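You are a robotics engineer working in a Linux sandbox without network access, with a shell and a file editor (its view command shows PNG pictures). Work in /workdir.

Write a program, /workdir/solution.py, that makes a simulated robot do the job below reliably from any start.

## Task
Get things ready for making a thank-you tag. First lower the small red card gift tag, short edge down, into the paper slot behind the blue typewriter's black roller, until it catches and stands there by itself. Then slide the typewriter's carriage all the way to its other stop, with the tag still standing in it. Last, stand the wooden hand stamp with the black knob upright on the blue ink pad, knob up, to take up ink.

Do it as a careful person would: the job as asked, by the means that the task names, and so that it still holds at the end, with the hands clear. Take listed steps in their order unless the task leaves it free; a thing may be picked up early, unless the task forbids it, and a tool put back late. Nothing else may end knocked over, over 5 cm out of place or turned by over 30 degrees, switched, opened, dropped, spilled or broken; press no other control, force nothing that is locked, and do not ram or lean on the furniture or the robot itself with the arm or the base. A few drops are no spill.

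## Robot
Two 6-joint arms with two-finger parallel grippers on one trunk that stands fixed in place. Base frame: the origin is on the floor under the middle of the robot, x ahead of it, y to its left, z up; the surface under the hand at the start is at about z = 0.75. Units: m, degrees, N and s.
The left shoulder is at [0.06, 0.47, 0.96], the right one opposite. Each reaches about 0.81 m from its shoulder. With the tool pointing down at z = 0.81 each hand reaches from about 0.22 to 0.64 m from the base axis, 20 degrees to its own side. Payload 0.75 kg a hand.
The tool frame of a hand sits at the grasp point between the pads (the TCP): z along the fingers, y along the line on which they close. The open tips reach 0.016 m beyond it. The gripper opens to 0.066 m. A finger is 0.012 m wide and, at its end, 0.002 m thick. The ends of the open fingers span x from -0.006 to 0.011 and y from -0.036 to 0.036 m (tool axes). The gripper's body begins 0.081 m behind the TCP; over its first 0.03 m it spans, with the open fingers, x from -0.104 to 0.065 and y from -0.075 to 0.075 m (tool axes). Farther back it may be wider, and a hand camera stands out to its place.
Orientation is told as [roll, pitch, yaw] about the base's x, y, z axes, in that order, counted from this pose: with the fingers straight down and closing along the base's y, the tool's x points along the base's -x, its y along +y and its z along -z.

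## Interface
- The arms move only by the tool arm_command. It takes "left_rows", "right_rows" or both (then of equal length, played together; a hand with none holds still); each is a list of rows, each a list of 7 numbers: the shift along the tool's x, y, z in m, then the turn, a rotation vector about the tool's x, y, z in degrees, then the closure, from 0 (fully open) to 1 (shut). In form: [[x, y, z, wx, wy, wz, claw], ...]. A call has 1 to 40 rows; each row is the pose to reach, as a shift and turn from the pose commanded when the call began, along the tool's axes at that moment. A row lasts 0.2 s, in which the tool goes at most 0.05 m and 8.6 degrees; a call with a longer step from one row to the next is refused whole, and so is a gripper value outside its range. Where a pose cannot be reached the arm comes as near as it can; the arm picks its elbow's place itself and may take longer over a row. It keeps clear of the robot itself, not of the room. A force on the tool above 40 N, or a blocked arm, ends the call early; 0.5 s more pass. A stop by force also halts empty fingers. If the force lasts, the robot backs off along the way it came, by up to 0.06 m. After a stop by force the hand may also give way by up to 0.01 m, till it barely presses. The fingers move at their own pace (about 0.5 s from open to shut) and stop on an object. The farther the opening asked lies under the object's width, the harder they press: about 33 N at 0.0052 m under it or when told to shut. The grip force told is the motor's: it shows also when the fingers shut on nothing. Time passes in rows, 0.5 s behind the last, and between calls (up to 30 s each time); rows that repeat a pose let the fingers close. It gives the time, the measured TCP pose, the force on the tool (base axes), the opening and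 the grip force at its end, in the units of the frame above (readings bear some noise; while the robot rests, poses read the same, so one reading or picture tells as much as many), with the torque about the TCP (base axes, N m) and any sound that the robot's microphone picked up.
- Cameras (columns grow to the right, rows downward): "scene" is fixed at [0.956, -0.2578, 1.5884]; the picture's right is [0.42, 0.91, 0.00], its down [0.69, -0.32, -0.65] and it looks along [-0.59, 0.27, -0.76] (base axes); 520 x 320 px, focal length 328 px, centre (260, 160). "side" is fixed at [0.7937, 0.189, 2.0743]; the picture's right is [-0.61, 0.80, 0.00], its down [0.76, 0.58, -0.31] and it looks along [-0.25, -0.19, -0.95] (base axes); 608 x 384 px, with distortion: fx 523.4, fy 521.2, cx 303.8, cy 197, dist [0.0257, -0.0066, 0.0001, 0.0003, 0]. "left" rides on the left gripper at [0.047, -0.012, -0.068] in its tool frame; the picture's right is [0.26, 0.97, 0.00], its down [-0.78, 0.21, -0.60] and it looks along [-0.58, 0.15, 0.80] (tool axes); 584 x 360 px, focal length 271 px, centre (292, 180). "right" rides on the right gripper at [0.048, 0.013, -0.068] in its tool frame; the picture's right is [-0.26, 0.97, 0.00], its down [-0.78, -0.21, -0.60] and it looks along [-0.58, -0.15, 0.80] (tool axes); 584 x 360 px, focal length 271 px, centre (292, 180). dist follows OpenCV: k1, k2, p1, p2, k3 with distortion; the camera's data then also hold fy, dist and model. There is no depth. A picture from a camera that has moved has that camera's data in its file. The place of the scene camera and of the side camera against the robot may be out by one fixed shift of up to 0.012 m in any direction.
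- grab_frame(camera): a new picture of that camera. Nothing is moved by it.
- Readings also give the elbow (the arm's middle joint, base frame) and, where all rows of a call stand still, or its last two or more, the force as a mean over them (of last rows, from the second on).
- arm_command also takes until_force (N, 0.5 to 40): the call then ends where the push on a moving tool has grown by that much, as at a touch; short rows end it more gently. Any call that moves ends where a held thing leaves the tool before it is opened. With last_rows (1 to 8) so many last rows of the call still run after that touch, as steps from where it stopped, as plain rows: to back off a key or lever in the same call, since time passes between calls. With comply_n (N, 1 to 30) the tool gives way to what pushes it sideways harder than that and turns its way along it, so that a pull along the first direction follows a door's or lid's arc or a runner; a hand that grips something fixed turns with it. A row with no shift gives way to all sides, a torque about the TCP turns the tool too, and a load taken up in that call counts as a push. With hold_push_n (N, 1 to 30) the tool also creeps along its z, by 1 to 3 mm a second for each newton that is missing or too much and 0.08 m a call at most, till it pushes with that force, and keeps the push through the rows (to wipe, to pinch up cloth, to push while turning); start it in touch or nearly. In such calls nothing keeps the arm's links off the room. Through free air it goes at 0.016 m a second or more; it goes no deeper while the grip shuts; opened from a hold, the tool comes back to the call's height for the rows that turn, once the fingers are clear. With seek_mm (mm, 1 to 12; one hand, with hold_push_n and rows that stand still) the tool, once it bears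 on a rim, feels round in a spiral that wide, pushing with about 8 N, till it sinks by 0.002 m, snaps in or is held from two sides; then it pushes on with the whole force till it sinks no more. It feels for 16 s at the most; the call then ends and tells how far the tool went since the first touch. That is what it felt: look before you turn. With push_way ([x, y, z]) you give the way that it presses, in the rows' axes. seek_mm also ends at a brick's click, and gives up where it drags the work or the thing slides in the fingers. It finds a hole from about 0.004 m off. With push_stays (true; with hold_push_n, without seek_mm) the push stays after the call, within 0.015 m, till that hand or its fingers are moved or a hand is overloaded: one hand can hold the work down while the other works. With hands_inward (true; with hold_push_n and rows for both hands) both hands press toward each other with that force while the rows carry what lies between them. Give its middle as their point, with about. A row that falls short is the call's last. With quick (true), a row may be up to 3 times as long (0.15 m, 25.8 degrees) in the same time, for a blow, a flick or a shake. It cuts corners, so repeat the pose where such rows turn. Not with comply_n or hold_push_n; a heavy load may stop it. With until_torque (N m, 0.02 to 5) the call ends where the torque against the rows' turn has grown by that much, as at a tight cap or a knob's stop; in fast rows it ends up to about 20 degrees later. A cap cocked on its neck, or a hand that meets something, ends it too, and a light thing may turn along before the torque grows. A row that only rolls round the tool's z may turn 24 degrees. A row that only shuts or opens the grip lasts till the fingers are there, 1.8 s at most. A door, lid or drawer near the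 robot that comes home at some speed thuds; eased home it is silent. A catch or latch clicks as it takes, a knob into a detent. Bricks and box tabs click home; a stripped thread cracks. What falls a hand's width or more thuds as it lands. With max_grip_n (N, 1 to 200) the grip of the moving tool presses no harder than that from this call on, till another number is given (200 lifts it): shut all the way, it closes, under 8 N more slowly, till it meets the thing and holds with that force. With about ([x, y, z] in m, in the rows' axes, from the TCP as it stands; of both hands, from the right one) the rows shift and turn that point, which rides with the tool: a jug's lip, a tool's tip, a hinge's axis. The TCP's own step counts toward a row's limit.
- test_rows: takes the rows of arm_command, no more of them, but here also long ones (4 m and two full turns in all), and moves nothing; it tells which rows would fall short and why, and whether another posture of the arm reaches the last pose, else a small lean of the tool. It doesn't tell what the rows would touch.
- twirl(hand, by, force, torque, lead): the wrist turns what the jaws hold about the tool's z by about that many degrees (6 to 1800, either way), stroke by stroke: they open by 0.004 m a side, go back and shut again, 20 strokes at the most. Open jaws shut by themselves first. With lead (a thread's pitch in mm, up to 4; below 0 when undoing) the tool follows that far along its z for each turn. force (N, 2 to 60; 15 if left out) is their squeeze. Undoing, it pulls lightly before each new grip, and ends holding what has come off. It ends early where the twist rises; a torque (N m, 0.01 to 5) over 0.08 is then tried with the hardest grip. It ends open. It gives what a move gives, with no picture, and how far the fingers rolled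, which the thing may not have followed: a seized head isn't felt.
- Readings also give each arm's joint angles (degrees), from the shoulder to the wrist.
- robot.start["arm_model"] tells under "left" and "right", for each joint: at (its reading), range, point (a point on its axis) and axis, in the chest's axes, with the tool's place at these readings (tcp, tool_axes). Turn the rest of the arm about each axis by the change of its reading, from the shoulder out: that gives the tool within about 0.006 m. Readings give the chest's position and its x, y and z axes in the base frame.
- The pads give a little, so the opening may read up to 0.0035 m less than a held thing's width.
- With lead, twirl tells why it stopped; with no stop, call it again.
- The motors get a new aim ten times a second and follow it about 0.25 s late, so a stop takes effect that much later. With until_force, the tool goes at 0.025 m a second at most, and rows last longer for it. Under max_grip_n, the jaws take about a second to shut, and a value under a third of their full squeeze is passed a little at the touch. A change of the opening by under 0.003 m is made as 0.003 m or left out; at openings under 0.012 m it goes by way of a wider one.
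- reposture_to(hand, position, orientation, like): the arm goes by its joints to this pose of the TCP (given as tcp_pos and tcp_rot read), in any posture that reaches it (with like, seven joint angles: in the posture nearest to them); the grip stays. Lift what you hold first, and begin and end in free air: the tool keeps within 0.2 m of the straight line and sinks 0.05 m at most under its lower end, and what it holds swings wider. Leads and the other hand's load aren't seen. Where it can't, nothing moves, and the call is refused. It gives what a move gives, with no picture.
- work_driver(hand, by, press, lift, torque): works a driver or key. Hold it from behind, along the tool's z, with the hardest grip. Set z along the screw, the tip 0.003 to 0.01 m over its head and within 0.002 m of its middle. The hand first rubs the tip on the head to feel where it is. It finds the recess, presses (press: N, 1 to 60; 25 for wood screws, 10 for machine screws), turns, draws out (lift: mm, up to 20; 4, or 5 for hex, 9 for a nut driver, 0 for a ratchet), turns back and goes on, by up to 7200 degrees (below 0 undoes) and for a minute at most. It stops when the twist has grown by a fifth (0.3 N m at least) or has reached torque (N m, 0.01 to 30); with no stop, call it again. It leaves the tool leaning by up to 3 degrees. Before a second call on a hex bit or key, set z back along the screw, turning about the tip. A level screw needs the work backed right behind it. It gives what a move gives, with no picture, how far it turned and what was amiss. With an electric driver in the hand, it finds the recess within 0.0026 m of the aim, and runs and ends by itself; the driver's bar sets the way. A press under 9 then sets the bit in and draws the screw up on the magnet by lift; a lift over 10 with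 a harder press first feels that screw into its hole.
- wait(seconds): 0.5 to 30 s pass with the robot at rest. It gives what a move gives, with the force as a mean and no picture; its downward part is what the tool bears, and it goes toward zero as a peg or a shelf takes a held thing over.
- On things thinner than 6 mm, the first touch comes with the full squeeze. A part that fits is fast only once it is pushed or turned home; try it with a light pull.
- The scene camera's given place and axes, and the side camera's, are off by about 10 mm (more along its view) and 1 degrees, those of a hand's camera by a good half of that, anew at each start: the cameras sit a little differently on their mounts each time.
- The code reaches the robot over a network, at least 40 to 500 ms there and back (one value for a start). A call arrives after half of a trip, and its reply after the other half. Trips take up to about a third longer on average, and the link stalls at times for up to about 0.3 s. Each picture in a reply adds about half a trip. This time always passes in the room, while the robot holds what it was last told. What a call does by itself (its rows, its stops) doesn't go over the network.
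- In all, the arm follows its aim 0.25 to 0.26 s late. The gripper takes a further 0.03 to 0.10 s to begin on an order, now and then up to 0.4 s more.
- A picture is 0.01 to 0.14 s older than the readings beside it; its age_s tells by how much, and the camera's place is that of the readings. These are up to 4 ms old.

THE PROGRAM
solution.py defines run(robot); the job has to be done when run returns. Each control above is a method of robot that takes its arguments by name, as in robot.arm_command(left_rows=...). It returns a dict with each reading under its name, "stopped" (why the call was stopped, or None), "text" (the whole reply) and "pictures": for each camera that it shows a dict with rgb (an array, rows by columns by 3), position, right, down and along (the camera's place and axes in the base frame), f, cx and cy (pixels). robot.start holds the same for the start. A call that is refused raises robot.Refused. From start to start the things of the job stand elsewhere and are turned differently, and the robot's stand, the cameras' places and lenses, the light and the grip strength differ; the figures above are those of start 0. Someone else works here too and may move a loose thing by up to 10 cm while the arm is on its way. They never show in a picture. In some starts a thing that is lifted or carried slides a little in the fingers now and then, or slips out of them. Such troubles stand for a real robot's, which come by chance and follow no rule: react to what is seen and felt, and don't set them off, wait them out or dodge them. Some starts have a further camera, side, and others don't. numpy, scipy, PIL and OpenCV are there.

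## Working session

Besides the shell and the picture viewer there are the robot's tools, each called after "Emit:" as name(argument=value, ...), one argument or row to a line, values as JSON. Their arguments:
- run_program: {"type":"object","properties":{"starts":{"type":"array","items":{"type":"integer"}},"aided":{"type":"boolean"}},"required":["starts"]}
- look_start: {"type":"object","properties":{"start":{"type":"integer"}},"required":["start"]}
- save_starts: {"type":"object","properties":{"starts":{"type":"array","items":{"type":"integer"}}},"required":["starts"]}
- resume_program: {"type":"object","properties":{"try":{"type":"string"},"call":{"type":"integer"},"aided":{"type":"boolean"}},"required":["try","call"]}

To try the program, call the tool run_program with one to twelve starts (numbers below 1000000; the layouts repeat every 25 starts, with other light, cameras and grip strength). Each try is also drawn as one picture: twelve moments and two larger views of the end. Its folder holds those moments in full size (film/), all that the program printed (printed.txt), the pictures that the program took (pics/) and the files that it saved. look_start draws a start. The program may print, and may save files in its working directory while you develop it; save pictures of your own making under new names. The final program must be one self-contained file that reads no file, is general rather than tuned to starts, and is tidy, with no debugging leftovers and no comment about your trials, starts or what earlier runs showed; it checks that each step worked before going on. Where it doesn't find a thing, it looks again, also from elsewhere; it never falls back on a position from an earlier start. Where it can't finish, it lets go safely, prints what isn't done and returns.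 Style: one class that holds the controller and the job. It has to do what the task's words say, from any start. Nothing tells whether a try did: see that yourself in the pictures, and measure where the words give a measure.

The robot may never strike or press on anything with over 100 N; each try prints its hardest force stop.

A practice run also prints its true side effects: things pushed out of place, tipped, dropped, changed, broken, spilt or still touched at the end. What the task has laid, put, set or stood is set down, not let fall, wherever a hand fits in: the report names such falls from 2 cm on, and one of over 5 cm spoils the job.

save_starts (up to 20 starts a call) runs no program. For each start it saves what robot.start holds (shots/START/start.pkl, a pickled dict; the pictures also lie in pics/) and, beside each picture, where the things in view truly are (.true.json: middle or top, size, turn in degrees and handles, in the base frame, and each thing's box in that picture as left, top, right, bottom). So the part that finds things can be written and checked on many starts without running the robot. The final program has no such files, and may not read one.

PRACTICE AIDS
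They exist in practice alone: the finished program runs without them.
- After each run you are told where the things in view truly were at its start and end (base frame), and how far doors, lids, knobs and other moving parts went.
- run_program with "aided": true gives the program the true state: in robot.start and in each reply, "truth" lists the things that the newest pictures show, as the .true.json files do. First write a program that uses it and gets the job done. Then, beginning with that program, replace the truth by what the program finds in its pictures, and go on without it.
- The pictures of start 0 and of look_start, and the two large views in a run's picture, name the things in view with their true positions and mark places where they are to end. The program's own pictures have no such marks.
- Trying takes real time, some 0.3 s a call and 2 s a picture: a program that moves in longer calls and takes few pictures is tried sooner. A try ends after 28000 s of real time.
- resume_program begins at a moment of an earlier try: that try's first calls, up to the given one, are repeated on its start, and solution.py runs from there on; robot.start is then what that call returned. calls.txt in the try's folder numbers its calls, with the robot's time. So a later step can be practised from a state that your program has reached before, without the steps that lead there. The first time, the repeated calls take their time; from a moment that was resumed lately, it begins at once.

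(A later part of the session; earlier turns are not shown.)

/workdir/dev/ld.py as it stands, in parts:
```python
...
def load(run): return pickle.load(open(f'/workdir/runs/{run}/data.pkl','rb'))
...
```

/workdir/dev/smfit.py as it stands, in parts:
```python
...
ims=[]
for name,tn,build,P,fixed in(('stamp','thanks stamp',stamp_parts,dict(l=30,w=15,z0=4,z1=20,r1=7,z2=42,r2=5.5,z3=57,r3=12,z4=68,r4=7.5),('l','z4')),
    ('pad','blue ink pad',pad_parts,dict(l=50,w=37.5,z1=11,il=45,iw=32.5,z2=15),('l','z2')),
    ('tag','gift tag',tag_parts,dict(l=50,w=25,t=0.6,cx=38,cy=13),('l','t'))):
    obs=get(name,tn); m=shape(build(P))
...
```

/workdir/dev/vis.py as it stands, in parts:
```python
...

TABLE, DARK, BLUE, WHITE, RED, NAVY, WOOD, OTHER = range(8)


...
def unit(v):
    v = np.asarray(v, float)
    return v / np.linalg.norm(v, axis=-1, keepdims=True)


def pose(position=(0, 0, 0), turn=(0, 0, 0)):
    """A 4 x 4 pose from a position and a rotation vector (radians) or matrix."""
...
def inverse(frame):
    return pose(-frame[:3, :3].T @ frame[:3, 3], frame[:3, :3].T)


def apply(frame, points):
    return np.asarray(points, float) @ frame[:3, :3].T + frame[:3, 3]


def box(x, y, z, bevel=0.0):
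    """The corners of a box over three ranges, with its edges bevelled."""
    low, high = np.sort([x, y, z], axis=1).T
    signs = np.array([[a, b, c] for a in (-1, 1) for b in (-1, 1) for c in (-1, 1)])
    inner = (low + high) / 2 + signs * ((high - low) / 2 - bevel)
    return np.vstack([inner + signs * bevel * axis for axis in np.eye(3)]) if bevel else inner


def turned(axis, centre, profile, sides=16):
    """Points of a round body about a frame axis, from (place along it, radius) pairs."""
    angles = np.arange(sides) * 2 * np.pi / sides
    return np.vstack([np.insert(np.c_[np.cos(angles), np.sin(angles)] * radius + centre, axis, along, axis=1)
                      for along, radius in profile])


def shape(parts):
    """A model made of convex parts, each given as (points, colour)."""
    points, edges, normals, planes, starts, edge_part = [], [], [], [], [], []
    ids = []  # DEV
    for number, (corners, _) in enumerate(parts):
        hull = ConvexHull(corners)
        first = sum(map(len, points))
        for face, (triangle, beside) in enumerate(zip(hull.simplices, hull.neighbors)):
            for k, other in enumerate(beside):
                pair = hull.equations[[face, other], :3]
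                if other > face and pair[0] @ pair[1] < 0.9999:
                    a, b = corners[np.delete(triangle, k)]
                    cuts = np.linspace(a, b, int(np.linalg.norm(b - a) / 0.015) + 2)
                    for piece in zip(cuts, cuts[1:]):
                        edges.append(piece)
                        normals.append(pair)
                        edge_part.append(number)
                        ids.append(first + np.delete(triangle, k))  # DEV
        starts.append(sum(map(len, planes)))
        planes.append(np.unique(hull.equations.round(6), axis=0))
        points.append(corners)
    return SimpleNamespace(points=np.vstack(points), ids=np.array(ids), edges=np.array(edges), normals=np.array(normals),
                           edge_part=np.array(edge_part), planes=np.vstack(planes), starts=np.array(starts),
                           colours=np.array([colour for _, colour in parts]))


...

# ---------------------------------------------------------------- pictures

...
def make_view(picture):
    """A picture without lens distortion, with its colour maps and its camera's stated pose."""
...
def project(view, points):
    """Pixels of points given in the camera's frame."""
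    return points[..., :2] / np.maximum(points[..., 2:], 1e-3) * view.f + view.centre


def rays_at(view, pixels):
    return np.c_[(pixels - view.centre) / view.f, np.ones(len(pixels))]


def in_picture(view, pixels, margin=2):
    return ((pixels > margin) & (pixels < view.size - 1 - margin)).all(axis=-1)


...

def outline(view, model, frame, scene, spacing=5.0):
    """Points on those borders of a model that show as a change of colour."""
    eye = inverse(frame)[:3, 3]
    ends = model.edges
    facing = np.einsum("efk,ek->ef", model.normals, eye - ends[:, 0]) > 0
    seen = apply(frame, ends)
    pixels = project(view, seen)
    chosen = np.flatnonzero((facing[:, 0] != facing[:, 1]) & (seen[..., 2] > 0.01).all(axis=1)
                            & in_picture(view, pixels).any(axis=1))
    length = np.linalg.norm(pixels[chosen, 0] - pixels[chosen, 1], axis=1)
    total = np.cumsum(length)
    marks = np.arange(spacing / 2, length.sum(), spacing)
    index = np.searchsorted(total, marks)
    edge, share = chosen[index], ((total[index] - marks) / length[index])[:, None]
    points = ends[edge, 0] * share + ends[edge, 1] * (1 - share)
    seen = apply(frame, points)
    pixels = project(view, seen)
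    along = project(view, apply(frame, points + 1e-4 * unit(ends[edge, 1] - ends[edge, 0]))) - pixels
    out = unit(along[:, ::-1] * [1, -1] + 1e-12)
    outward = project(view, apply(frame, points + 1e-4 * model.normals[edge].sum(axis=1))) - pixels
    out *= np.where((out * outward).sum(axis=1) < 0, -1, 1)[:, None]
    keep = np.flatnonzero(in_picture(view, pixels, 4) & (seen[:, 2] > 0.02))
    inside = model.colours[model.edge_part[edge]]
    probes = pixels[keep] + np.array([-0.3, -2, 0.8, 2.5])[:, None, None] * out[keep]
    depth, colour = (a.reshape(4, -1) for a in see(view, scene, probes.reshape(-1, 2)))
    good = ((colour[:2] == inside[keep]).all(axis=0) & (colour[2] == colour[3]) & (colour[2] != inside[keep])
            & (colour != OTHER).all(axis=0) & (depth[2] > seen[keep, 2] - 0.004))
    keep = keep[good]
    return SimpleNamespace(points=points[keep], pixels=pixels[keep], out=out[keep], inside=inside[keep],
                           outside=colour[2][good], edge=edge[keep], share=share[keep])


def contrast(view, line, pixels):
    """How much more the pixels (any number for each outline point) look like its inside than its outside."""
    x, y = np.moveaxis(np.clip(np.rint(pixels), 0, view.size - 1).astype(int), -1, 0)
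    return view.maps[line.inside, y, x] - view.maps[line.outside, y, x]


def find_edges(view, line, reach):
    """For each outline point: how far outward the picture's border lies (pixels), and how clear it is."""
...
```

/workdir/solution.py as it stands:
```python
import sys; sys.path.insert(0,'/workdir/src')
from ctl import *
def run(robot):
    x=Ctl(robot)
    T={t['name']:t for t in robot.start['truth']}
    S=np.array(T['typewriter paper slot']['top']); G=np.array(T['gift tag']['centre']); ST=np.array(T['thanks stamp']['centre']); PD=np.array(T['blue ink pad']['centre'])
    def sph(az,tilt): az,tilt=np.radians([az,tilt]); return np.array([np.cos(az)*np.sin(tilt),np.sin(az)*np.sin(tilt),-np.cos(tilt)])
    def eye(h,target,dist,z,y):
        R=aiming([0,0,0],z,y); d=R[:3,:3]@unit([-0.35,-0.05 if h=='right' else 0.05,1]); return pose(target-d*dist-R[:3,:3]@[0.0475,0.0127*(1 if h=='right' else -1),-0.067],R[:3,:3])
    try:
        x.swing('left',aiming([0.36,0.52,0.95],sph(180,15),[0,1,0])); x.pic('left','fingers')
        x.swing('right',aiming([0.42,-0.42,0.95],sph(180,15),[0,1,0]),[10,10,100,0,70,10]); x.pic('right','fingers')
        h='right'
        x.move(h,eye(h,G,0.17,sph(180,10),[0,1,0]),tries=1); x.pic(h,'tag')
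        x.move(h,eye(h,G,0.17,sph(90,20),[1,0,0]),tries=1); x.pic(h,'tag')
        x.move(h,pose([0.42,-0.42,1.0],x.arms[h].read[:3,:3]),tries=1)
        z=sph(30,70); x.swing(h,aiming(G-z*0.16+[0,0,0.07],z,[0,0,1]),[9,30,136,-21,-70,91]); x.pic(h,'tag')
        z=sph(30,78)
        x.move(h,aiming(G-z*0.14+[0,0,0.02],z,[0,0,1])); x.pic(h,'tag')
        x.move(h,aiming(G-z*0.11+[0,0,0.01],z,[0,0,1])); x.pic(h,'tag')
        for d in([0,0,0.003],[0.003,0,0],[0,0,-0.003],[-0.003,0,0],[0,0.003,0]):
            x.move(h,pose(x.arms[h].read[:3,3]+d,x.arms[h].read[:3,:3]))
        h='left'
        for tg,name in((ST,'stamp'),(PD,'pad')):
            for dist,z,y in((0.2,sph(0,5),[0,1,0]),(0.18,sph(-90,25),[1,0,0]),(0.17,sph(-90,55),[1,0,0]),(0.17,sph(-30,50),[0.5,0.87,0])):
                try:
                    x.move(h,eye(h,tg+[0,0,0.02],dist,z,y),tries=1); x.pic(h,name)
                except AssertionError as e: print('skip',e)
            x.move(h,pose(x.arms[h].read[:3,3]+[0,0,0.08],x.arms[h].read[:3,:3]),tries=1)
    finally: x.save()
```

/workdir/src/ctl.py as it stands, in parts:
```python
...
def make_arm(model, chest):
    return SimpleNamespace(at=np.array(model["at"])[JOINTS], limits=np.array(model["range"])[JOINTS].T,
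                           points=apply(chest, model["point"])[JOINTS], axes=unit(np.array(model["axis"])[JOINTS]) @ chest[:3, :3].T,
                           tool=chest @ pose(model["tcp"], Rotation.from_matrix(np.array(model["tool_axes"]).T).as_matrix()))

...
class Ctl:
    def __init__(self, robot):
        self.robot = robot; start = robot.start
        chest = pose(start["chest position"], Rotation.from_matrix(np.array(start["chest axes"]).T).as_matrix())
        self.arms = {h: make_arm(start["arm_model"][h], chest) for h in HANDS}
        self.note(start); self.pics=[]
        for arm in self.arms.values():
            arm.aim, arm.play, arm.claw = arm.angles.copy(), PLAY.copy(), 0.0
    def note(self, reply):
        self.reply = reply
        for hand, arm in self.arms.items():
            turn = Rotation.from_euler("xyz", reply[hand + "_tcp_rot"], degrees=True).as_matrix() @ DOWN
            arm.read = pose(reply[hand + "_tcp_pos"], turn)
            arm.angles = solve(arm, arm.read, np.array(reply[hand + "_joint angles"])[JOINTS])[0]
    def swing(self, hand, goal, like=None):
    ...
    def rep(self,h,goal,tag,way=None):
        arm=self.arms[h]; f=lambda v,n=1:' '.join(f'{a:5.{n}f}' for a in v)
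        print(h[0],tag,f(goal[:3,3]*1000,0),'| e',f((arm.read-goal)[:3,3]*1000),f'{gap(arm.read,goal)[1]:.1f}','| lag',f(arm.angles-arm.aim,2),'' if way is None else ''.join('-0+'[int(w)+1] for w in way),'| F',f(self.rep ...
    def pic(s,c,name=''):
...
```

View /workdir/view/a.png

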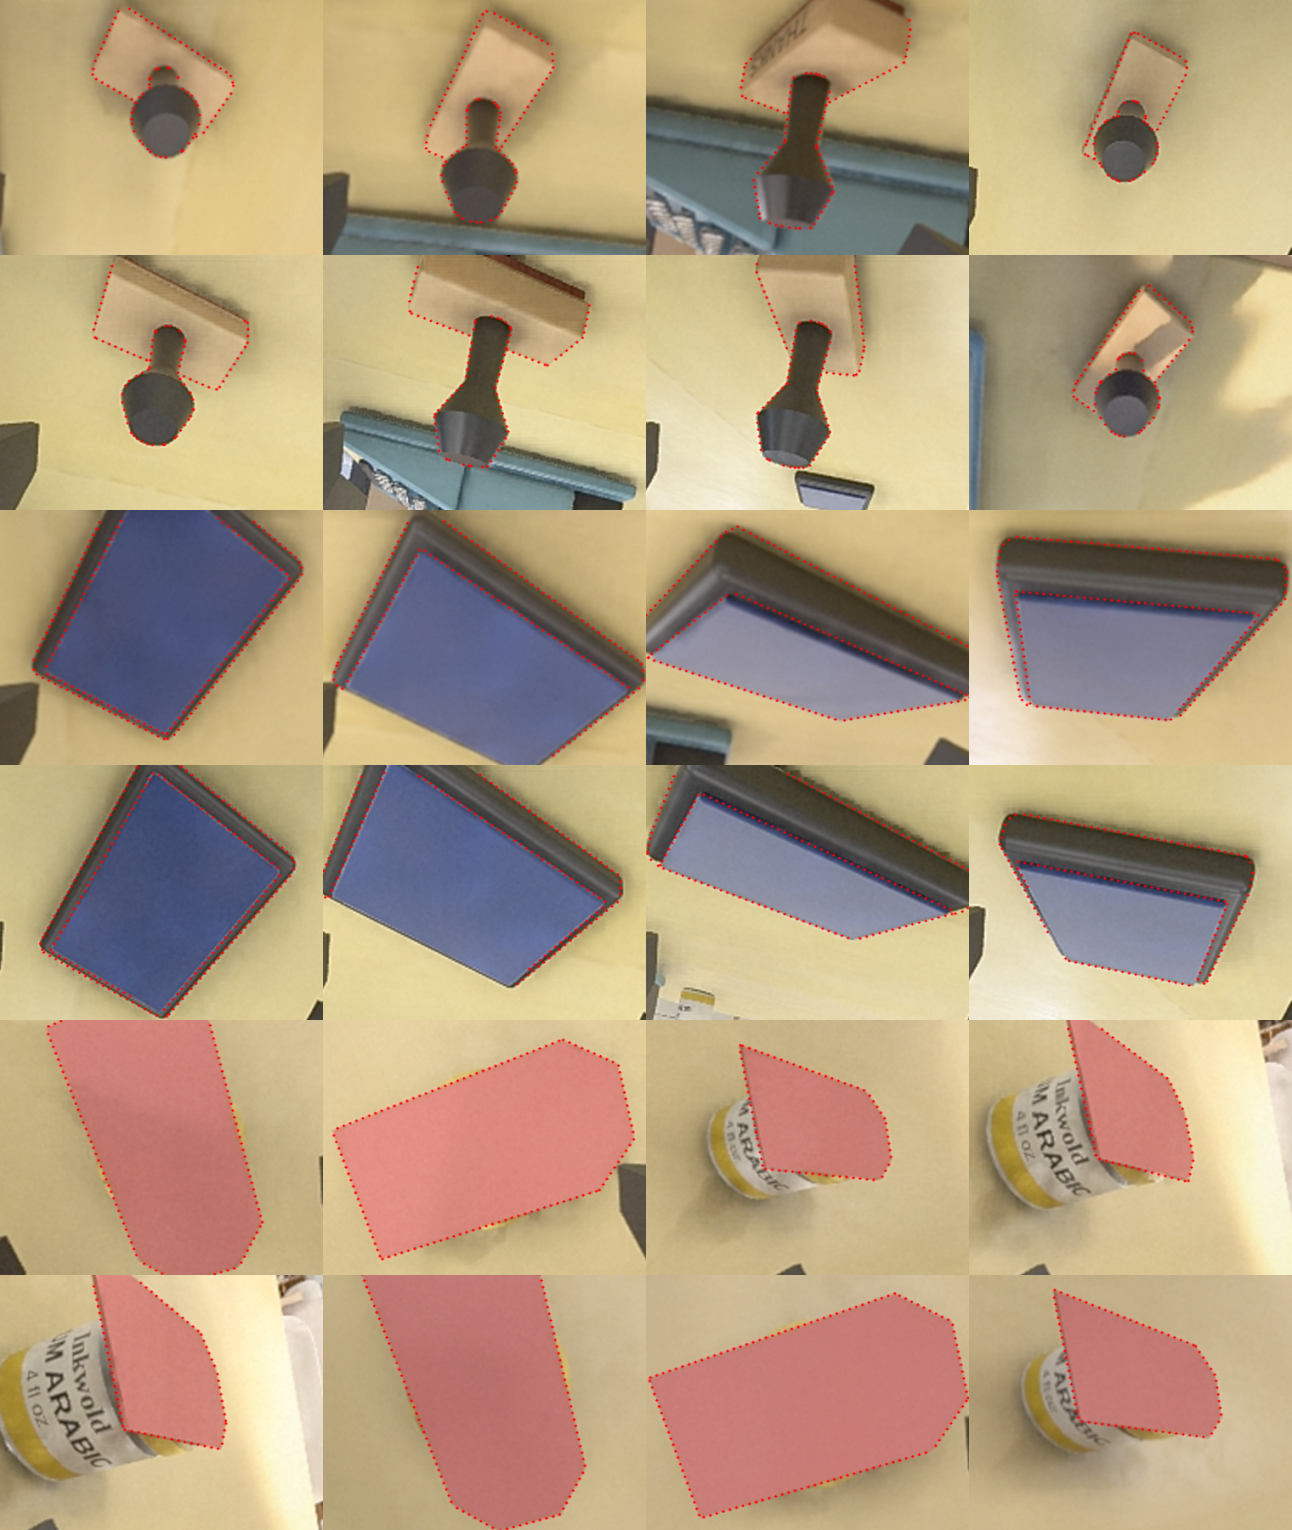

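```bash
cd /workdir; python - <<'E'
import re
v=open('dev/vis.py').read()
v=v.replace('    ids = []  # DEV\n','').replace('                        ids.append(first + np.delete(triangle, k))  # DEV\n','').replace('        first = sum(map(len, points))\n','').replace(' ids=np.array(ids),','')
v=v.replace('''outside=colour[2][good], edge=edge[keep], share=share[keep])''','''outside=colour[2][good])''')
open('src/p1_vis.py','w').write(v+'\n')
E
cat > src/p2_models.py <<'E'

def best_shift(view, line, pixels, radius):
    """The shift of an outline's pixels at which it fits the picture best, and how well it fits there."""
    step = max(1.0, radius / 14)
    steps = np.arange(-radius, radius + step / 2, step)
    shifts = np.stack(np.meshgrid(steps, steps), axis=-1).reshape(-1, 1, 2)
    probe = (1 + 0.8 * step) * line.out
    moved = pixels + shifts
    fits = (contrast(view, line, moved - probe) - contrast(view, line, moved + probe)) * in_picture(view, moved)
    scores = fits.mean(axis=1) / 2 - 0.03 * np.linalg.norm(shifts[:, 0], axis=1) / radius
    return shifts[scores.argmax(), 0], scores.max()


def patches(view, eye, clues, count=3):
    """Places over the table where patches of colour show; a clue is (colour, height, radius)."""
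    x, y = np.meshgrid(np.arange(0.1, 0.9, 0.004), np.arange(-0.75, 0.75, 0.004))
    strength = np.ones(x.shape)
    for colour, height, radius in clues:
        points = apply(inverse(eye), np.stack([x, y, np.full(x.shape, TABLE_TOP + height)], axis=-1))
        plan = cv2.remap(view.maps[colour], project(view, points).astype(np.float32), None, cv2.INTER_LINEAR)
        near, wide = (cv2.GaussianBlur(plan, (0, 0), size * radius / 0.004) for size in (0.6, 1.5))
        strength *= np.maximum(near - wide, 0) ** (1 / len(clues))
    peaks = (strength == cv2.dilate(strength, np.ones((15, 15)))) & (strength > 0.04)
    return np.c_[x[peaks], y[peaks]][np.argsort(-strength[peaks])[:count]]


# ---------------------------------------------------------------- the things' shapes (mm)

def model_of(parts):
    return shape([(np.asarray(points, float) / 1000, colour) for points, colour in parts])


def typewriter_model():
    """Origin on the table under the slot's middle; the keys lie toward -x."""
    parts = [(box((-256.3, 13.3), (-147.8, 147.8), (0, 18), 2), BLUE),
             (np.vstack([box((-153.9, -41.6), (-144.6, 144.6), (5, 69.8), 3),
                         box((-122.9, -41.6), (-144.6, 144.6), (5, 86.8), 3)]), BLUE),
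             (box((-43.6, 12), (-129.3, 129.3), (5, 70.3)), DARK),
             ([[-52, 14, 93], [-52, -14, 93], [-100, 45, 93], [-100, -45, 93], [-112, 0, 93], [-80, 0, 90]], OTHER)]
    for side in (1, -1):
        cheek = (side * 133.5, side * 148)
        parts.append((np.vstack([box((-254.6, -153.9), cheek, (5, 30.8), 2),
                                 box((-158.9, -153.9), cheek, (5, 64.8), 2)]), BLUE))
    for row, keys in enumerate((10, 10, 9, 7)):
        for key in range(keys):
            centre, top = (-158 - 21 * row, 112.3 - 11.2 * row - 22.5 * key), 71 - 9 * row
            parts.append((turned(2, centre, [(top - 0.5, 7.9), (top, 7.9)], 12), WHITE))
    return model_of(parts)


def carriage_model():
    """In the typewriter's frame: rail, roller, paper slot, return lever, end plates and roller knobs."""
    parts = [(box((-41.6, 11.7), (-144.6, 144.6), (76.6, 82.2)), DARK),
             (turned(1, (-22, 99.9), [(-124.2, 15.2), (124.2, 15.2)], 24), DARK),
             ([[x, y, z] for y in (-100, 100) for x, z in ((-8.9, 107.3), (5.6, 123.6), (5, 83), (-5, 83))], DARK),
             (box((-140, -20), (112, 138), (113, 130)), OTHER)]
    for side in (1, -1):
        parts.append((box((-36.6, 10.9), (side * 131.6, side * 139.5), (82.2, 114.8), 1), BLUE))
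        parts.append((turned(1, (-22, 99.9), [(side * 139.5, 12.6), (side * 161.8, 12.6)]), DARK))
    return model_of(parts)


def tag_model():
    """Origin in the middle; the end with the cut corners lies toward +x."""
    return model_of([([[x, side * y, z] for side in (1, -1) for z in (-0.6, 0.6)
                       for x, y in ((-50, 25), (35, 25), (50, 12))], RED)])


def stamp_model():
    return model_of([(box((-28, 28), (-13, 13), (0, 3.5)), OTHER),
                     (box((-30, 30), (-14.8, 14.8), (3.5, 18), 1.5), WOOD),
                     (turned(2, (0, 0), [(18, 6.8), (40.5, 5.5)], 20), DARK),
                     (turned(2, (0, 0), [(40.5, 5.5), (55, 13.9), (68, 9.1)], 20), DARK)])


def pad_model():
    return model_of([(box((-50, 50), (-37.5, 37.5), (0, 13.5), 3), DARK),
                     (box((-44.8, 44.8), (-32.2, 32.2), (13, 15)), NAVY)])


def gripper_model(width, colour=OTHER):
    """In the tool's frame: both fingers with their roots, and the body."""
    finger = np.array([[side * x, y, z] for side in (1, -1)
                       for x, y, z in ((5.3, 0.5, 16), (5.3, 1.7, 16), (21.4, 4.6, -40), (18, 23, -40))])
    root = np.vstack([turned(1, (15, -52.4), [(4.4, 11.1), (24.3, 11.1)], 12), box((-30, 20), (6, 24.3), (-80, -45)),
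                      [[-21.4, 5.6, -40], [-18, 23, -40]]])
    parts = [((points + [0, 500 * width, 0]) * [1, side, 1], tint)
             for side in (1, -1) for points, tint in ((finger, colour), (root, OTHER))]
    return model_of(parts + [(box((-104, 65), (-75, 75), (-111, -81)), OTHER),
                             (box((-45, 60), (-45, 45), (-220, -111)), OTHER)])


# ---------------------------------------------------------------- arms

def turn_of(frame):
    return Rotation.from_matrix(frame[:3, :3]).as_rotvec()


def upright(x, y, height, yaw):
    return pose([x, y, TABLE_TOP + height], [0, 0, yaw])


def heading(azimuth, tilt):
    """The direction that leans from straight down by tilt toward azimuth (degrees)."""
    azimuth, tilt = np.radians([azimuth, tilt])
    return np.array([np.cos(azimuth) * np.sin(tilt), np.sin(azimuth) * np.sin(tilt), -np.cos(tilt)])


def aiming(position, along, closing):
    """A tool pose from the direction of its fingers and the line on which they close."""
    z = unit(along)
    x = unit(np.cross(closing, z))
    return pose(position, np.column_stack([x, np.cross(z, x), z]))


def between(a, b, share):
    return pose(share * (b[:3, 3] - a[:3, 3])) @ a @ pose(turn=share * turn_of(inverse(a) @ b))


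def gap(a, b):
    """Distance (m) and angle (degrees) between two poses."""
    return np.linalg.norm(a[:3, 3] - b[:3, 3]), np.degrees(np.linalg.norm(turn_of(inverse(a) @ b)))


def frame_from(position, axes):
    return pose(position, Rotation.from_matrix(np.transpose(axes)).as_matrix())


def make_arm(model, chest):
    return SimpleNamespace(at=np.array(model["at"])[JOINTS], limits=np.array(model["range"])[JOINTS].T,
                           points=apply(chest, model["point"])[JOINTS],
                           axes=unit(np.array(model["axis"])[JOINTS]) @ chest[:3, :3].T,
                           tool=chest @ frame_from(model["tcp"], model["tool_axes"]),
                           play=np.array(JOINT_PLAY), claw=0.0)


def forward(arm, angles):
    """The tool's pose at these joint angles, and a point on each joint's axis with its direction."""
    frame, points, axes = np.eye(4), [], []
    for point, axis, angle in zip(arm.points, arm.axes, np.radians(angles - arm.at)):
        points.append(apply(frame, point))
        axes.append(frame[:3, :3] @ axis)
        turn = cv2.Rodrigues(axis * angle)[0]
        frame = frame @ pose(point - turn @ point, turn)
    return frame @ arm.tool, np.array(points), np.array(axes)


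def solve(arm, goal, angles):
    """Joint angles near the given ones that come closest to a tool pose, and whether they reach it."""
    for _ in range(40):
        tool, points, axes = forward(arm, angles)
        miss = np.r_[goal[:3, 3] - tool[:3, 3], 0.2 * turn_of(goal @ inverse(tool))]
        if np.linalg.norm(miss) < 2e-5:
            break
        slopes = np.vstack([np.cross(axes, tool[:3, 3] - points).T, 0.2 * axes.T])
        step = np.degrees(np.linalg.solve(slopes.T @ slopes + 1e-5 * np.eye(6), slopes.T @ miss))
        angles = np.clip(angles + step * min(1, 25 / np.abs(step).max()), *arm.limits)
    return angles, np.linalg.norm(miss) < 1e-3

E
cat > src/p3_core.py <<'E'

class Trouble(Exception):
    """A step of the job cannot be finished."""


class TagJob:
    """Moves the arms, keeps track of where everything is, and does the job."""

    def __init__(self, robot):
        self.robot = robot
        start = robot.start
        chest = frame_from(start["chest position"], start["chest axes"])
        self.arms = {hand: make_arm(start["arm_model"][hand], chest) for hand in HANDS}
        self.fixed_cameras = [camera for camera in start["pictures"] if camera not in HANDS]
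        models = {"typewriter": typewriter_model(), "carriage": carriage_model(), "tag": tag_model(),
                  "stamp": stamp_model(), "pad": pad_model()}
        names = [*HANDS, *(camera + " eye" for camera in start["pictures"]), *models]
        self.bodies = {name: SimpleNamespace(model=models.get(name), parent=None, anchor=None,
                                             slot=slice(6 * k, 6 * k + 6)) for k, name in enumerate(names)}
        self.error = np.zeros(6 * len(names))
        self.spread = np.zeros((len(self.error),) * 2)
        self.note(start)
        for hand, arm in self.arms.items():
            arm.aim, arm.seen_at = arm.angles, arm.angles
            self.place(hand, arm.read, (5, 5, 5, 4, 4, 4))
        for camera, picture in start["pictures"].items():
            stated = make_view(picture).stated
            if camera in HANDS:
                self.place(camera + " eye", inverse(self.arms[camera].read) @ stated, (4, 4, 4, 0.6, 0.6, 0.6), camera)
            else:
                self.place(camera + " eye", stated, (12, 12, 12, 1, 1, 1))

    # ------------------------------------------------------------ moving

    def note(self, reply):
        """Takes in the readings of a reply."""
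        self.reply = reply
        for hand, arm in self.arms.items():
            turn = Rotation.from_euler("xyz", reply[hand + "_tcp_rot"], degrees=True).as_matrix() @ TOOL_DOWN
            arm.read = self.bodies[hand].anchor = pose(reply[hand + "_tcp_pos"], turn)
            arm.angles = solve(arm, arm.read, np.array(reply[hand + "_joint angles"])[JOINTS])[0]
            arm.width, arm.force = reply[hand + "_width"], np.array(reply[hand + "_wrist_force"])

    def as_read(self, hand, goal):
        """What the readings say when the hand truly is at this pose."""
        error = self.error[self.bodies[hand].slot]
        return pose(-error[:3]) @ goal @ pose(turn=-error[3:])

    def posture(self, hand, goal, near=None):
        """Joint angles for a pose with room to spare at every joint, close to the given ones; None if there are none."""
        arm = self.arms[hand]
        near = arm.angles if near is None else near
        goal, found = self.as_read(hand, goal), []
        angles, reached = solve(arm, goal, np.r_[np.clip(near[:3], (-40, 0, 60), (60, 40, 130)), near[3:]])
        if not reached:
            angles, reached = solve(arm, goal, np.array([15.0, 20, 100, 0, 60, 0]))
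        if not reached:
            return None
        for flip in (0, 1):
            option = angles * [1, 1, 1, 1, 1 - 2 * flip, 1] + [0, 0, 0, 180 * flip, 0, 180 * flip]
            option[[3, 5]] = (option[[3, 5]] + 180) % 360 - 180
            if (np.abs(option - np.clip(option, *(arm.limits + JOINT_ROOM))) < 1e-6).all():
                found.append(option)
        return min(found, key=lambda option: np.abs(option - near).sum() + abs(option[3]), default=None)

    def swing(self, hand, goal, angles=None):
        """Goes to a pose in free air by the joints."""
        arm = self.arms[hand]
        angles = self.posture(hand, goal) if angles is None else angles
        if angles is None:
            raise Trouble(f"the {hand} hand cannot reach {goal[:3, 3].round(2)}")
        goal = forward(arm, angles)[0]
        turn = Rotation.from_matrix(goal[:3, :3] @ TOOL_DOWN).as_euler("xyz", degrees=True)
        self.note(self.robot.reposture_to(hand=hand, position=goal[:3, 3].tolist(), orientation=turn.tolist(),
                                          like=np.insert(angles, 2, 0).tolist()))
        arm.aim = angles

    def send(self, hand, aims, **options):
        """Commands these joint angles one after the other, as rows; tells whether they all ran."""
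        arm = self.arms[hand]
        steps = []
        for last, aim in zip([arm.aim, *aims], aims):
            far, turn = gap(forward(arm, last)[0], forward(arm, aim)[0])
            steps.extend(np.linspace(last, aim, int(max(far / 0.04, turn / 7)) + 2)[1:])
        for first in range(0, len(steps), 40):
            origin = inverse(forward(arm, arm.aim)[0])
            frames = [origin @ forward(arm, aim)[0] for aim in steps[first:first + 40]]
            rows = [np.r_[frame[:3, 3], np.degrees(turn_of(frame)), arm.claw].tolist() for frame in frames]
            self.note(self.robot.arm_command(**{hand + "_rows": rows}, **options))
            if self.reply["stopped"]:
                arm.aim = arm.angles - arm.play.mean(axis=0)
                return False
            arm.aim = steps[first + len(rows) - 1]
        return True

    def glide(self, hand, goal, pace=0.03, free=True, **options):
        """Goes straight to a pose, leading each joint by the play that its friction causes."""
        arm = self.arms[hand]
        goal = self.as_read(hand, goal)
        far, turn = gap(arm.read, goal)
        count = int(max(far, turn / 220) / pace) + 1
        angles = turned_at = arm.angles
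        lag, way, aims = arm.angles - arm.aim, np.zeros(6), []
        for k in range(1, count + 1):
            angles, reached = solve(arm, between(arm.read, goal, k / count), angles)
            if not reached:
                raise Trouble(f"the {hand} hand cannot reach {goal[:3, 3].round(2)}")
            moves = np.abs(angles - turned_at) > 0.08
            way = np.where(moves, np.sign(angles - turned_at), way)
            turned_at = np.where(moves, angles, turned_at)
            lag = np.where(moves, np.where(way > 0, *arm.play), lag)
            aims.append(angles - lag)
        done = self.send(hand, aims, **options)
        if done and free:
            arm.play += 0.7 * np.array([way > 0, way < 0]) * (arm.angles - arm.aim - arm.play)
        return done

    def move(self, hand, goal, within=0.01, pace=0.03):
        """Goes straight to a pose in free air and corrects until it is within that distance."""
        for _ in range(5):
            if not self.glide(hand, goal, pace):
                raise Trouble(f"the {hand} hand was stopped: {self.reply['stopped']}")
            far, turn = gap(self.where(hand), goal)
            if far + 0.001 * turn < within:
                return

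    def grip(self, hand, width, **options):
        arm = self.arms[hand]
        arm.claw = float(np.clip(1 - width / FULL_OPENING, 0, 1))
        self.send(hand, [arm.aim] * 4, **options)

    # ------------------------------------------------------------ knowing where things are
    # Each body has a pose in its parent's frame, and one Kalman filter holds the errors of all these poses.

    def where(self, name, error=None):
        """The pose of a body in the base frame."""
        error = self.error if error is None else error
        body = self.bodies[name]
        own = pose(error[body.slot][:3]) @ body.anchor @ pose(turn=error[body.slot][3:])
        return self.where(body.parent, error) @ own if body.parent else own

    def place(self, name, anchor, doubt, parent=None):
        """Sets a body's pose anew; doubt is in mm along the parent's axes and degrees about its own."""
        body = self.bodies[name]
        body.anchor, body.parent = anchor, parent
        self.error[body.slot] = self.spread[body.slot] = self.spread[:, body.slot] = 0
        self.loosen(name, doubt)

    def loosen(self, name, doubt):
        slot = self.bodies[name].slot
        self.spread[slot, slot] += np.diag(np.r_[np.divide(doubt[:3], 1000), np.radians(doubt[3:])] ** 2)

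    def known(self, name):
        return self.bodies[name].anchor is not None

    def beliefs(self):
        return self.error.copy(), self.spread.copy(), {name: copy(body) for name, body in self.bodies.items()}

    def believe(self, beliefs):
        self.error, self.spread = beliefs[0].copy(), beliefs[1].copy()
        self.bodies = {name: copy(body) for name, body in beliefs[2].items()}

    def picture(self, camera):
        """A new view; the hands' errors have drifted with their postures since the last one."""
        for hand, arm in self.arms.items():
            drift = np.sqrt(min(np.linalg.norm(arm.angles - arm.seen_at) / 100, 1) + 0.003)
            self.loosen(hand, drift * np.array([3, 3, 3, 1.2, 1.2, 1.2]))
            self.bodies[hand].model, arm.seen_at = gripper_model(max(arm.width, 0)), arm.angles
        view = make_view(self.robot.grab_frame(camera=camera)["pictures"][camera])
        view.eye = camera + " eye"
        return view

    def seen_from(self, view, name, error=None):
        return inverse(self.where(view.eye, error)) @ self.where(name, error)

    def outline_of(self, view, name, points=400):
        """The outline that a body should show, with about so many points at most."""
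        scene = [(body.model, self.seen_from(view, other)) for other, body in self.bodies.items()
                 if body.model is not None and self.known(other)]
        return outline(view, self.bodies[name].model, self.seen_from(view, name), scene, points)

    def slopes(self, view, name, points):
        """Pixels of a body's points, and how they change with each error."""
        pixels = project(view, apply(self.seen_from(view, name), points))
        slopes = np.zeros(pixels.shape + self.error.shape)
        for link in (name, view.eye):
            while link:
                for k in np.arange(len(self.error))[self.bodies[link].slot]:
                    nudged = self.error + 1e-5 * (np.arange(len(self.error)) == k)
                    slopes[..., k] = (project(view, apply(self.seen_from(view, name, nudged), points)) - pixels) / 1e-5
                link = self.bodies[link].parent
        return pixels, slopes

    def correct(self, view, name, points, targets, normals, softness, prior):
        """Moves the errors so that points come to their targets along the normals; gives the spread that is left."""
        for _ in range(2):
            pixels, slopes = self.slopes(view, name, points)
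            slopes = np.einsum("nak,na->nk", slopes, normals)
            miss = ((targets - pixels) * normals).sum(axis=1)
            weights = min(1, 60 / len(miss)) / (1 + (miss / softness) ** 2) / EDGE_NOISE ** 2
            spread = np.linalg.solve(np.eye(len(prior)) + self.spread @ (slopes.T * weights) @ slopes, self.spread)
            self.error = prior + spread @ (slopes.T * weights) @ (miss + slopes @ (self.error - prior))
        return (spread + spread.T) / 2

    def align(self, view, name):
        """Shifts and turns a body's outline onto the picture, as far as it is in doubt."""
        line = self.outline_of(view, name, 150)
        if len(line.points) < 8:
            return
        slopes = self.slopes(view, name, line.points)[1].mean(axis=0)
        radius = np.clip(3 * np.sqrt(np.linalg.eigvalsh(slopes @ self.spread @ slopes.T)[-1]), 4, 60)
        centre, options = line.pixels.mean(axis=0), []
        for roll in np.radians([0, -3, 3, -6, 6] if radius > 12 else [0]):
            pixels = (line.pixels - centre) @ cv2.Rodrigues(np.array([0, 0, roll]))[0][:2, :2] + centre
            shift, score = best_shift(view, line, pixels, radius)
            options.append((score, pixels + shift))
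        targets = max(options, key=lambda option: option[0])[1]
        self.correct(view, name, line.points, targets, line.out, 100, self.error)

    def fit(self, view, name, needed=0.5):
        """Fits a body to a view. Gives the share of its outline that shows, or 0 and no change if that is too little."""
        prior, share = self.error, 0
        self.align(view, name)
        for reach in (9, 6, 4, 3, 3):
            line = self.outline_of(view, name)
            if len(line.points) < 12:
                share = 0
                break
            offsets, clear = find_edges(view, line, reach)
            good = clear > 0.3
            share = np.mean(good & (np.abs(offsets) < 1.5))
            if good.sum() < 8:
                share = 0
                break
            targets = line.pixels + offsets[:, None] * line.out
            spread = self.correct(view, name, line.points[good], targets[good], line.out[good], reach / 4, prior)
        if share < needed:
            self.error = prior
            return 0
        self.spread = spread
        return share

    def find(self, view, name, height=0.0, needed=0.55):
        """Searches a view for a thing that stands level at this height. Gives its share like fit."""
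        clues, middle, period = CLUES[name]
        before, eye, guesses = self.beliefs(), self.where(view.eye), []
        model = self.bodies[name].model
        scene = [(self.bodies[hand].model, self.seen_from(view, hand)) for hand in HANDS]
        for x, y in patches(view, eye, [(colour, height + z, radius) for colour, z, radius in clues]):
            for yaw in np.radians(np.arange(0, period, 15)):
                frame = upright(x, y, height, yaw) @ pose([-middle, 0, 0])
                seen = inverse(eye) @ frame
                line = outline(view, model, seen, scene + [(model, seen)], 120)
                if len(line.points) >= 12:
                    radius = np.clip(0.7 * clues[0][2] * view.f / seen[2, 3], 4, 50)
                    shift, score = best_shift(view, line, line.pixels, radius)
                    ends = rays_at(view, line.pixels.mean(axis=0) + [[0, 0], shift]) @ eye[:3, :3].T
                    slide = np.diff(ends * (TABLE_TOP + height + clues[0][1] - eye[2, 3]) / ends[:, 2:], axis=0)[0]
                    guesses.append((score, pose(slide) @ frame))
        best, after = 0, before
        for _, frame in sorted(guesses, key=lambda guess: -guess[0])[:4]:
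            self.believe(before)
            self.place(name, frame, (10, 10, 2, 0.3, 0.3, 8))
            share = self.fit(view, name, needed)
            if share > best:
                best, after = share, self.beliefs()
        self.believe(after)
        return best
E
python - <<'E'
s=open('/workdir/src/p1_vis.py').read()
s=s.replace('''def outline(view, model, frame, scene, spacing=5.0):
    """Points on those borders of a model that show as a change of colour."""''','''def outline(view, model, frame, scene, count):
    """Up to so many points on those borders of a model that show as a change of colour."""''')
s=s.replace('''    marks = np.arange(spacing / 2, length.sum(), spacing)
''','''    spacing = max(1.5, length.sum() / (2 * count))
    marks = np.arange(spacing / 2, length.sum(), spacing)
''')
head,rest=s.split('TABLE, DARK, BLUE, WHITE, RED, NAVY, WOOD, OTHER = range(8)\n')
open('/workdir/src/p1_vis.py','w').write(rest)
E
cat > src/p0_head.py <<'E'
"""Stands a gift tag in a typewriter, slides the carriage across and stands a stamp on its ink pad.

The things are found by fitting their shapes to the cameras' pictures. The same fits tell how far the hands
truly lie from their readings, so each grasp and each setting down is aimed by what a hand's camera just saw.
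"""
from copy import copy
from types import SimpleNamespace

import cv2
import numpy as np
from scipy.ndimage import map_coordinates
from scipy.spatial import ConvexHull
from scipy.spatial.transform import Rotation

TABLE, DARK, BLUE, WHITE, RED, NAVY, WOOD, OTHER = range(8)
EDGE_NOISE = 0.8  # pixels

HANDS = ("left", "right")
TOOL_DOWN = np.diag([-1.0, 1.0, -1.0])
FULL_OPENING = 0.066
JOINTS = [0, 1, 3, 4, 5, 6]  # the readings that belong to real joints
JOINT_PLAY = ((-0.2, 0.1, -0.25, -0.3, -0.3, -0.15), (0.2, 2.1, 1.0, 0.1, 0.3, 0.2))  # degrees: rising, falling
JOINT_ROOM = np.array([(10, 10, 38, 12, 6, 12), (-10, -10, -12, -12, -6, -12)])  # degrees kept from the limits

TABLE_TOP = 0.75
POT_HEIGHT = 0.0687
SLOT_FLOOR, SLOT_LIP = 0.083, 0.123
TRAVEL = 0.09
ROLLER_END = (-0.022, -0.162, 0.1)
TAG_HALF = 0.05
KNOB_HEIGHT = 0.055
PAD_HEIGHT = 0.015

# For each thing: its patches as (colour, height, radius), where they lie along its x, and after how many
# degrees it looks the same again.
CLUES = {"typewriter": ([(BLUE, 0.07, 0.1)], -0.11, 360),
         "tag": ([(RED, 0.0, 0.03)], 0.0, 360),
         "stamp": ([(WOOD, 0.015, 0.025), (DARK, 0.055, 0.014)], 0.0, 180),
         "pad": ([(NAVY, 0.015, 0.04)], 0.0, 180)}
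E
cat > build.sh <<'E'
#!/bin/bash
cd /workdir; cat src/p0_head.py src/p1_vis.py src/p2_models.py src/p3_core.py src/p4_job.py > src/sol.py
E
chmod +x build.sh; touch src/p4_job.py; ./build.sh
cat > dev/t_find.py <<'E'
import sys,pickle,json,glob,time; sys.path.insert(0,'/workdir/src')
import sol; from sol import *
NAMES={'typewriter':'typewriter paper slot','tag':'gift tag','stamp':'thanks stamp','pad':'blue ink pad'}
class R:
    def __init__(s,n): s.start=pickle.load(open(f'/workdir/shots/{n}/start.pkl','rb'))
    def grab_frame(s,camera): return dict(pictures=s.start['pictures'])
for n in map(int,sys.argv[1:]):
    T={}
    for f in glob.glob(f'/workdir/shots/{n}/pics/*.true.json'):
        for t in json.load(open(f))['things']: T[t['name']]=t
    for cam in('scene','side'):
        r=R(n); j=TagJob(r)
        if cam not in j.fixed_cameras: continue
        v=j.picture(cam); out=f'{n:2d} {cam:5s}'; t0=time.time()
        for name in NAMES:
            sh=j.find(v,name,POT_HEIGHT if name=='tag' else 0)
            if sh and NAMES[name] in T:
                t=T[NAMES[name]]; W=j.where(name); p=t.get('top',t.get('centre')); per=CLUES[name][2]
                dy=(np.degrees(np.arctan2(W[1,0],W[0,0]))-t['yaw']-(90 if per==360 else 0)+per/2)%per-per/2
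                out+=f' | {name[:4]} {sh:.2f} {1000*(W[0,3]-p[0]):4.0f} {1000*(W[1,3]-p[1]):4.0f} {dy:4.0f}'
            else: out+=f' | {name[:4]} {sh:.2f} {"(hidden)" if NAMES[name] not in T else "":14s}'
        print(out,f'{time.time()-t0:.1f}s',flush=True)
E
export OMP_NUM_THREADS=1; (python dev/t_find.py $(seq 0 19) > /tmp/a.txt 2>&1 & python dev/t_find.py $(seq 20 39) > /tmp/b.txt 2>&1; wait); cat /tmp/a.txt /tmp/b.txt
```

```text
 0 scene | type 0.85  -31    9   -0 | tag 1.00  -24    8    1 | stam 0.77  -32   13   -1 | pad 1.00  -28    7    0 4.0s
 0 side  | type 0.71  -18    2    1 | tag 1.00  -14    2    0 | stam 0.00                | pad 1.00  -18    5    1 4.3s
 1 scene | type 0.91  -14   -9    1 | tag 1.00   -4  -10    1 | stam 0.77  -15   -9   -1 | pad 1.00  -15   -7    1 3.8s
 1 side  | type 0.81  -13   -7    1 | tag 1.00  -12   -8    0 | stam 0.97  -16  -10   -0 | pad 0.99  -19  -10    1 3.8s
 2 scene | type 0.88   -6    9    0 | tag 1.00   -4    6   -0 | stam 0.71   -5   11   -8 | pad 0.99   -0    8   -1 3.5s
 2 side  | type 0.93  -12  -33    0 | tag 0.97  -12  -34   -0 | stam 0.73  524  264   -1 | pad 0.80  -19  -36    0 3.3s
 3 scene | type 0.85  -19   -9   -1 | tag 1.00  -18  -10   -0 | stam 0.77  -13  -10    1 | pad 0.99  -14  -13   -2 3.9s
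 3 side  | type 0.86  -14  -20    0 | tag 1.00  -15  -21    0 | stam 0.78  -17  -28    5 | pad 0.94  -21  -28    0 3.9s
 4 scene | type 0.87  -10    3   -0 | tag 0.99   -7   -0   -0 | stam 0.87   -8    2    8 | pad 0.99   -8    3    1 3.6s
 4 side  | type 0.95  -18   28   -0 | tag 1.00  -17   28   -0 | stam 0.84  -16   28    7 | pad 0.84  -14   27    0 3.8s
 5 scene | type 0.84   27    1    0 | tag 1.00   32    1    0 | stam 0.61   27    1    4 | pad 0.99   27    2   -0 3.9s
 5 side  | type 0.87    6  -16   -1 | tag 1.00    5  -17   -1 | stam 0.00                | pad 0.89   22   -8  -89 3.7s
 6 scene | type 0.73   -0    5   -1 | tag 1.00    2   -0   -1 | stam 0.00                | pad 0.93    8    8   -0 4.4s
 6 side  | type 0.79   11   -2    0 | tag 1.00   11   -2    0 | stam 0.68    8   -3    1 | pad 0.00                3.3s
 7 scene | type 0.89    6   49   -1 | tag 1.00    6   44   -1 | stam 0.00                | pad 0.93   16   48   -1 3.8s
 7 side  | type 0.86   13  -26   -1 | tag 0.99   11  -26   -0 | stam 0.73   15  -24    1 | pad 0.97   15  -25   -0 4.9s
 8 scene | type 0.89   -1  -11   -0 | tag 0.94    3   -9    1 | stam 0.94    3  -10   -2 | pad 0.99    4  -10    0 4.3s
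 8 side  | type 0.93   -3  -16    1 | tag 0.99   -0  -15    1 | stam 0.00                | pad 0.85   -6  -15    1 3.2s
 9 scene | type 0.93   21    3    1 | tag 1.00   28    3    1 | stam 0.94   17    3    3 | pad 0.90   15   10    1 3.2s
 9 side  | type 0.89    0   10    1 | tag 1.00    1   12    0 | stam 0.67 -172 -499  -59 | pad 0.71  -15  -17  -87 2.7s
10 scene | type 0.93   20   26   -0 | tag 1.00   22   24   -1 | stam 0.56   22   27   57 | pad 1.00   24   26    0 3.9s
10 side  | type 0.92   -4    7    0 | tag 0.99   -4    8    0 | stam 0.95   -7    8   -1 | pad 0.89   -3    5   -0 3.7s
11 scene | type 0.90   21    9   -0 | tag 1.00   20    6   -1 | stam 0.95   27   11   -2 | pad 0.90   27    7   -1 3.5s
11 side  | type 0.93   -2   -3    0 | tag 1.00   -2   -4   -0 | stam 0.00                | pad 0.73   -2   -5   -0 2.7s
12 scene | type 0.89    9    4    1 | tag 0.98   14    6    1 | stam 0.72  439 -868  -52 | pad 0.80    5    7    0 3.6s
12 side  | type 0.87   -6   -6    1 | tag 1.00    1   -5    1 | stam 1.00  -13   -9    4 | pad 0.77   -8   -4    0 4.0s
13 scene | type 0.83  -14  -47    1 | tag 0.95   -5  -48 -175 | stam 0.64  -13  -37    1 | pad 0.99  -14  -34    0 4.4s
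13 side  | type 0.88    2   32   -0 | tag 1.00    2   31   -0 | stam 0.84    0   39    5 | pad 1.00    3   38   -0 3.7s
14 scene | type 0.93  -17   -9    0 | tag 0.99  -15  -12   -0 | stam 0.00                | pad 1.00  -14  -14    1 3.6s
14 side  | type 0.92    5   28    0 | tag 1.00    9   30    1 | stam 0.84    2   33   -5 | pad 1.00    1   32    1 3.9s
15 scene | type 0.87    6   -1   -1 | tag 1.00    7   -2    0 | stam 0.00                | pad 0.92   11   -2    1 3.2s
15 side  | type 0.95   -8   -2    1 | tag 1.00   -5   -2    1 | stam 0.57  520 -876   52 | pad 0.72  -13   -2   -0 2.4s
16 scene | type 0.92   -9  -13   -1 | tag 1.00  -13  -15   -1 | stam 0.92    1  -10   -5 | pad 0.98    2  -15   -1 4.1s
16 side  | type 0.94   -5   11    0 | tag 1.00   -5    9   -0 | stam 0.90   -6    9    3 | pad 0.89   -6    9    0 4.2s
17 scene | type 0.65    4  -16   -0 | tag 1.00    7  -16    0 | stam 0.85    5  -16   11 | pad 0.98    5  -17    2 3.1s
17 side  | type 0.88  -15   -2   -0 | tag 1.00  -14   -1    0 | stam 0.86  -16   -1    2 | pad 0.93  -17    1    0 3.2s
18 scene | type 0.85  -12  -18    1 | tag 0.97   -2  -14    1 | stam 0.84  -13  -21   -0 | pad 1.00  -10  -19   -0 3.2s
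18 side  | type 0.94  -13   10    1 | tag 1.00  -12   11    0 | stam 0.00                | pad 0.65  -15    8   -0 3.6s
19 scene | type 0.94   -2  -13   -0 | tag 1.00    1  -13    0 | stam 0.88   -1  -15    5 | pad 0.96    3  -16   -1 3.6s
19 side  | type 0.95   -1    2    0 | tag 1.00    1   -0    0 | stam 0.86   -1   -0    5 | pad 0.92    2   -0    0 5.1s
20 scene | type 0.76   13   14    1 | tag 0.98   24   20    3 | stam 0.89    8   16   10 | pad 1.00   13   16    2 3.6s
20 side  | type 0.75    5  -12    0 | tag 1.00    8  -12    1 | stam 0.81    0  -11    3 | pad 0.80    3  -15   -1 4.4s
21 scene | type 0.94  -23   -2   -0 | tag 0.99  -20   -5   -0 | stam 0.00                | pad 1.00  -19   -1   -1 4.6s
21 side  | type 0.94   -2  -32   -0 | tag 1.00   -1  -30    0 | stam 0.60  552 -979  -57 | pad 0.99   -1  -33   -1 3.3s
22 scene | type 0.93   -9   10   -0 | tag 0.99   -5   12    1 | stam 0.88   -5   12   -3 | pad 0.99   -4   11   -1 3.5s
22 side  | type 0.84   -0    2   -0 | tag 1.00   -3    2   -0 | stam 0.98    4    3   -1 | pad 0.99    4    2   -1 3.6s
23 scene | type 0.82    2  -15   -0 | tag 0.99    5  -16    1 | stam 1.00    2  -15    0 | pad 1.00    3  -15    0 4.6s
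23 side  | type 0.96   -4   -4   -0 | tag 1.00   -5   -5   -0 | stam 0.63   -3   -4   -3 | pad 0.96   -2   -4   -0 3.9s
24 scene | type 0.87  -11    9   -1 | tag 1.00  -10    8   -0 | stam 0.00                | pad 1.00   -6    7    0 4.0s
24 side  | type 0.84  -27  -22   -0 | tag 1.00  -27  -22    0 | stam 0.00                | pad 1.00  -26  -24    1 3.7s
25 scene | type 0.87  -28   10    0 | tag 0.99  -22    5   -0 | stam 0.00                | pad 1.00  -22    4   -1 2.8s
25 side  | type 0.94   -8   -6    1 | tag 0.99   -4   -5    1 | stam 0.00                | pad 1.00  -10   -5    1 3.8s
26 scene | type 0.95   -1  -13   -0 | tag 1.00   -1  -12    0 | stam 0.85    2  -13   -2 | pad 0.96    3  -14    0 4.3s
26 side  | type 0.76    7   -2    0 | tag 0.99    1   -6   -1 | stam 0.85    8   -5   -1 | pad 0.92    8   -8   -0 3.9s
27 scene | type 0.84   -1   36   -0 | tag 1.00    1   27   -1 | stam 0.96    3   37   11 | pad 0.90    5   33   -1 3.6s
27 side  | type 0.93   15   -3   -0 | tag 1.00   15   -2   -0 | stam 1.00   14   -2    4 | pad 0.89   14   -1    1 3.6s
28 scene | type 0.91  -17   -2    0 | tag 1.00  -14    1    0 | stam 0.98  -15   -0   -1 | pad 1.00  -12    2    0 4.0s
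28 side  | type 0.81   -2    3    0 | tag 1.00   -9    6   -1 | stam 0.65   -2   -1   -3 | pad 1.00   -1   -3   -1 4.0s
29 scene | type 0.89    9   30    1 | tag 0.98   16   37    2 | stam 0.86    3   32    3 | pad 0.99    5   38    2 3.7s
29 side  | type 0.87   23   -0    0 | tag 1.00   25    0    0 | stam 0.94   18    1    2 | pad 0.94   22    0    1 4.8s
30 scene | type 0.96  -19  -12   -0 | tag 1.00  -19  -13   -0 | stam 0.93  -18  -13   -1 | pad 0.87  -17  -14   -1 4.0s
30 side  | type 0.96   12   -9    0 | tag 1.00   13   -9    0 | stam 0.00                | pad 0.00                2.0s
31 scene | type 0.92  -13   10   -1 | tag 0.95  -11    6   -1 | stam 0.93   -9   14    4 | pad 0.96   -8   10   -1 3.0s
31 side  | type 0.86    0  -15    0 | tag 1.00   -2  -14   -0 | stam 0.87    2  -15    4 | pad 0.91    3  -18   -0 3.2s
32 scene | type 0.84   13   25   -0 | tag 1.00   15   20   -0 | stam 0.90   15   27   10 | pad 0.90   17   24   -1 4.0s
32 side  | type 0.89   -2    2    0 | tag 1.00   -1    1    0 | stam 0.00                | pad 0.98   -1    0   -0 3.7s
33 scene | type 0.94   18   11   -0 | tag 0.97   20   10    0 | stam 0.92   19   14   -0 | pad 0.87   40   20  -90 4.6s
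33 side  | type 0.85   19   -6    0 | tag 1.00   19   -8    0 | stam 0.81   20   -8   -1 | pad 0.96   22   -8    0 3.9s
34 scene | type 0.89  -13  -12    1 | tag 1.00   -6  -12    1 | stam 0.00                | pad 1.00  -13  -14    0 3.6s
34 side  | type 0.91    0   17   -1 | tag 1.00   -1   16   -1 | stam 0.68    5   18   -6 | pad 0.99   10   16   -1 3.6s
35 scene | type 0.93  -10    8    0 | tag 1.00   -6    4   -0 | stam 0.88  -12   12    6 | pad 0.95   -7    3    0 3.0s
35 side  | type 0.88   18    8    1 | tag 1.00   19   31    0 | stam 0.00                | pad 1.00   17   29    1 3.2s
36 scene | type 0.93  -19  -40   -1 | tag 0.98  -20  -41    0 | stam 0.00                | pad 0.95  -13  -37   -0 3.8s
36 side  | type 0.63 -105 -178  -91 | tag 1.00    5  -70   -0 | stam 0.79    1  -82   11 | pad 1.00    1  -79    1 3.9s
37 scene | type 0.92  -13  -40    0 | tag 1.00  -10  -39    0 | stam 1.00  -15  -43    7 | pad 1.00  -18  -43   -1 4.3s
37 side  | type 0.92   -6   -5   -0 | tag 1.00   -8   -4   -0 | stam 0.72   -5   -3    0 | pad 1.00   -3   -5    0 5.0s
38 scene | type 0.83  -25  -18   -0 | tag 1.00  -19  -23   -1 | stam 0.67  -23  -19   45 | pad 0.98  -24  -20    0 3.4s
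38 side  | type 0.88   18    4    0 | tag 1.00   20    5    0 | stam 0.83   16    5    4 | pad 1.00   16    5    0 3.7s
39 scene | type 0.95  -13  -10    0 | tag 0.99   -9   -8    1 | stam 0.00                | pad 0.92   -9  -10    0 4.0s
39 side  | type 0.91   -5   20   -0 | tag 1.00   -7   19   -0 | stam 0.00                | pad 1.00   -4   23   -0 4.1s
```

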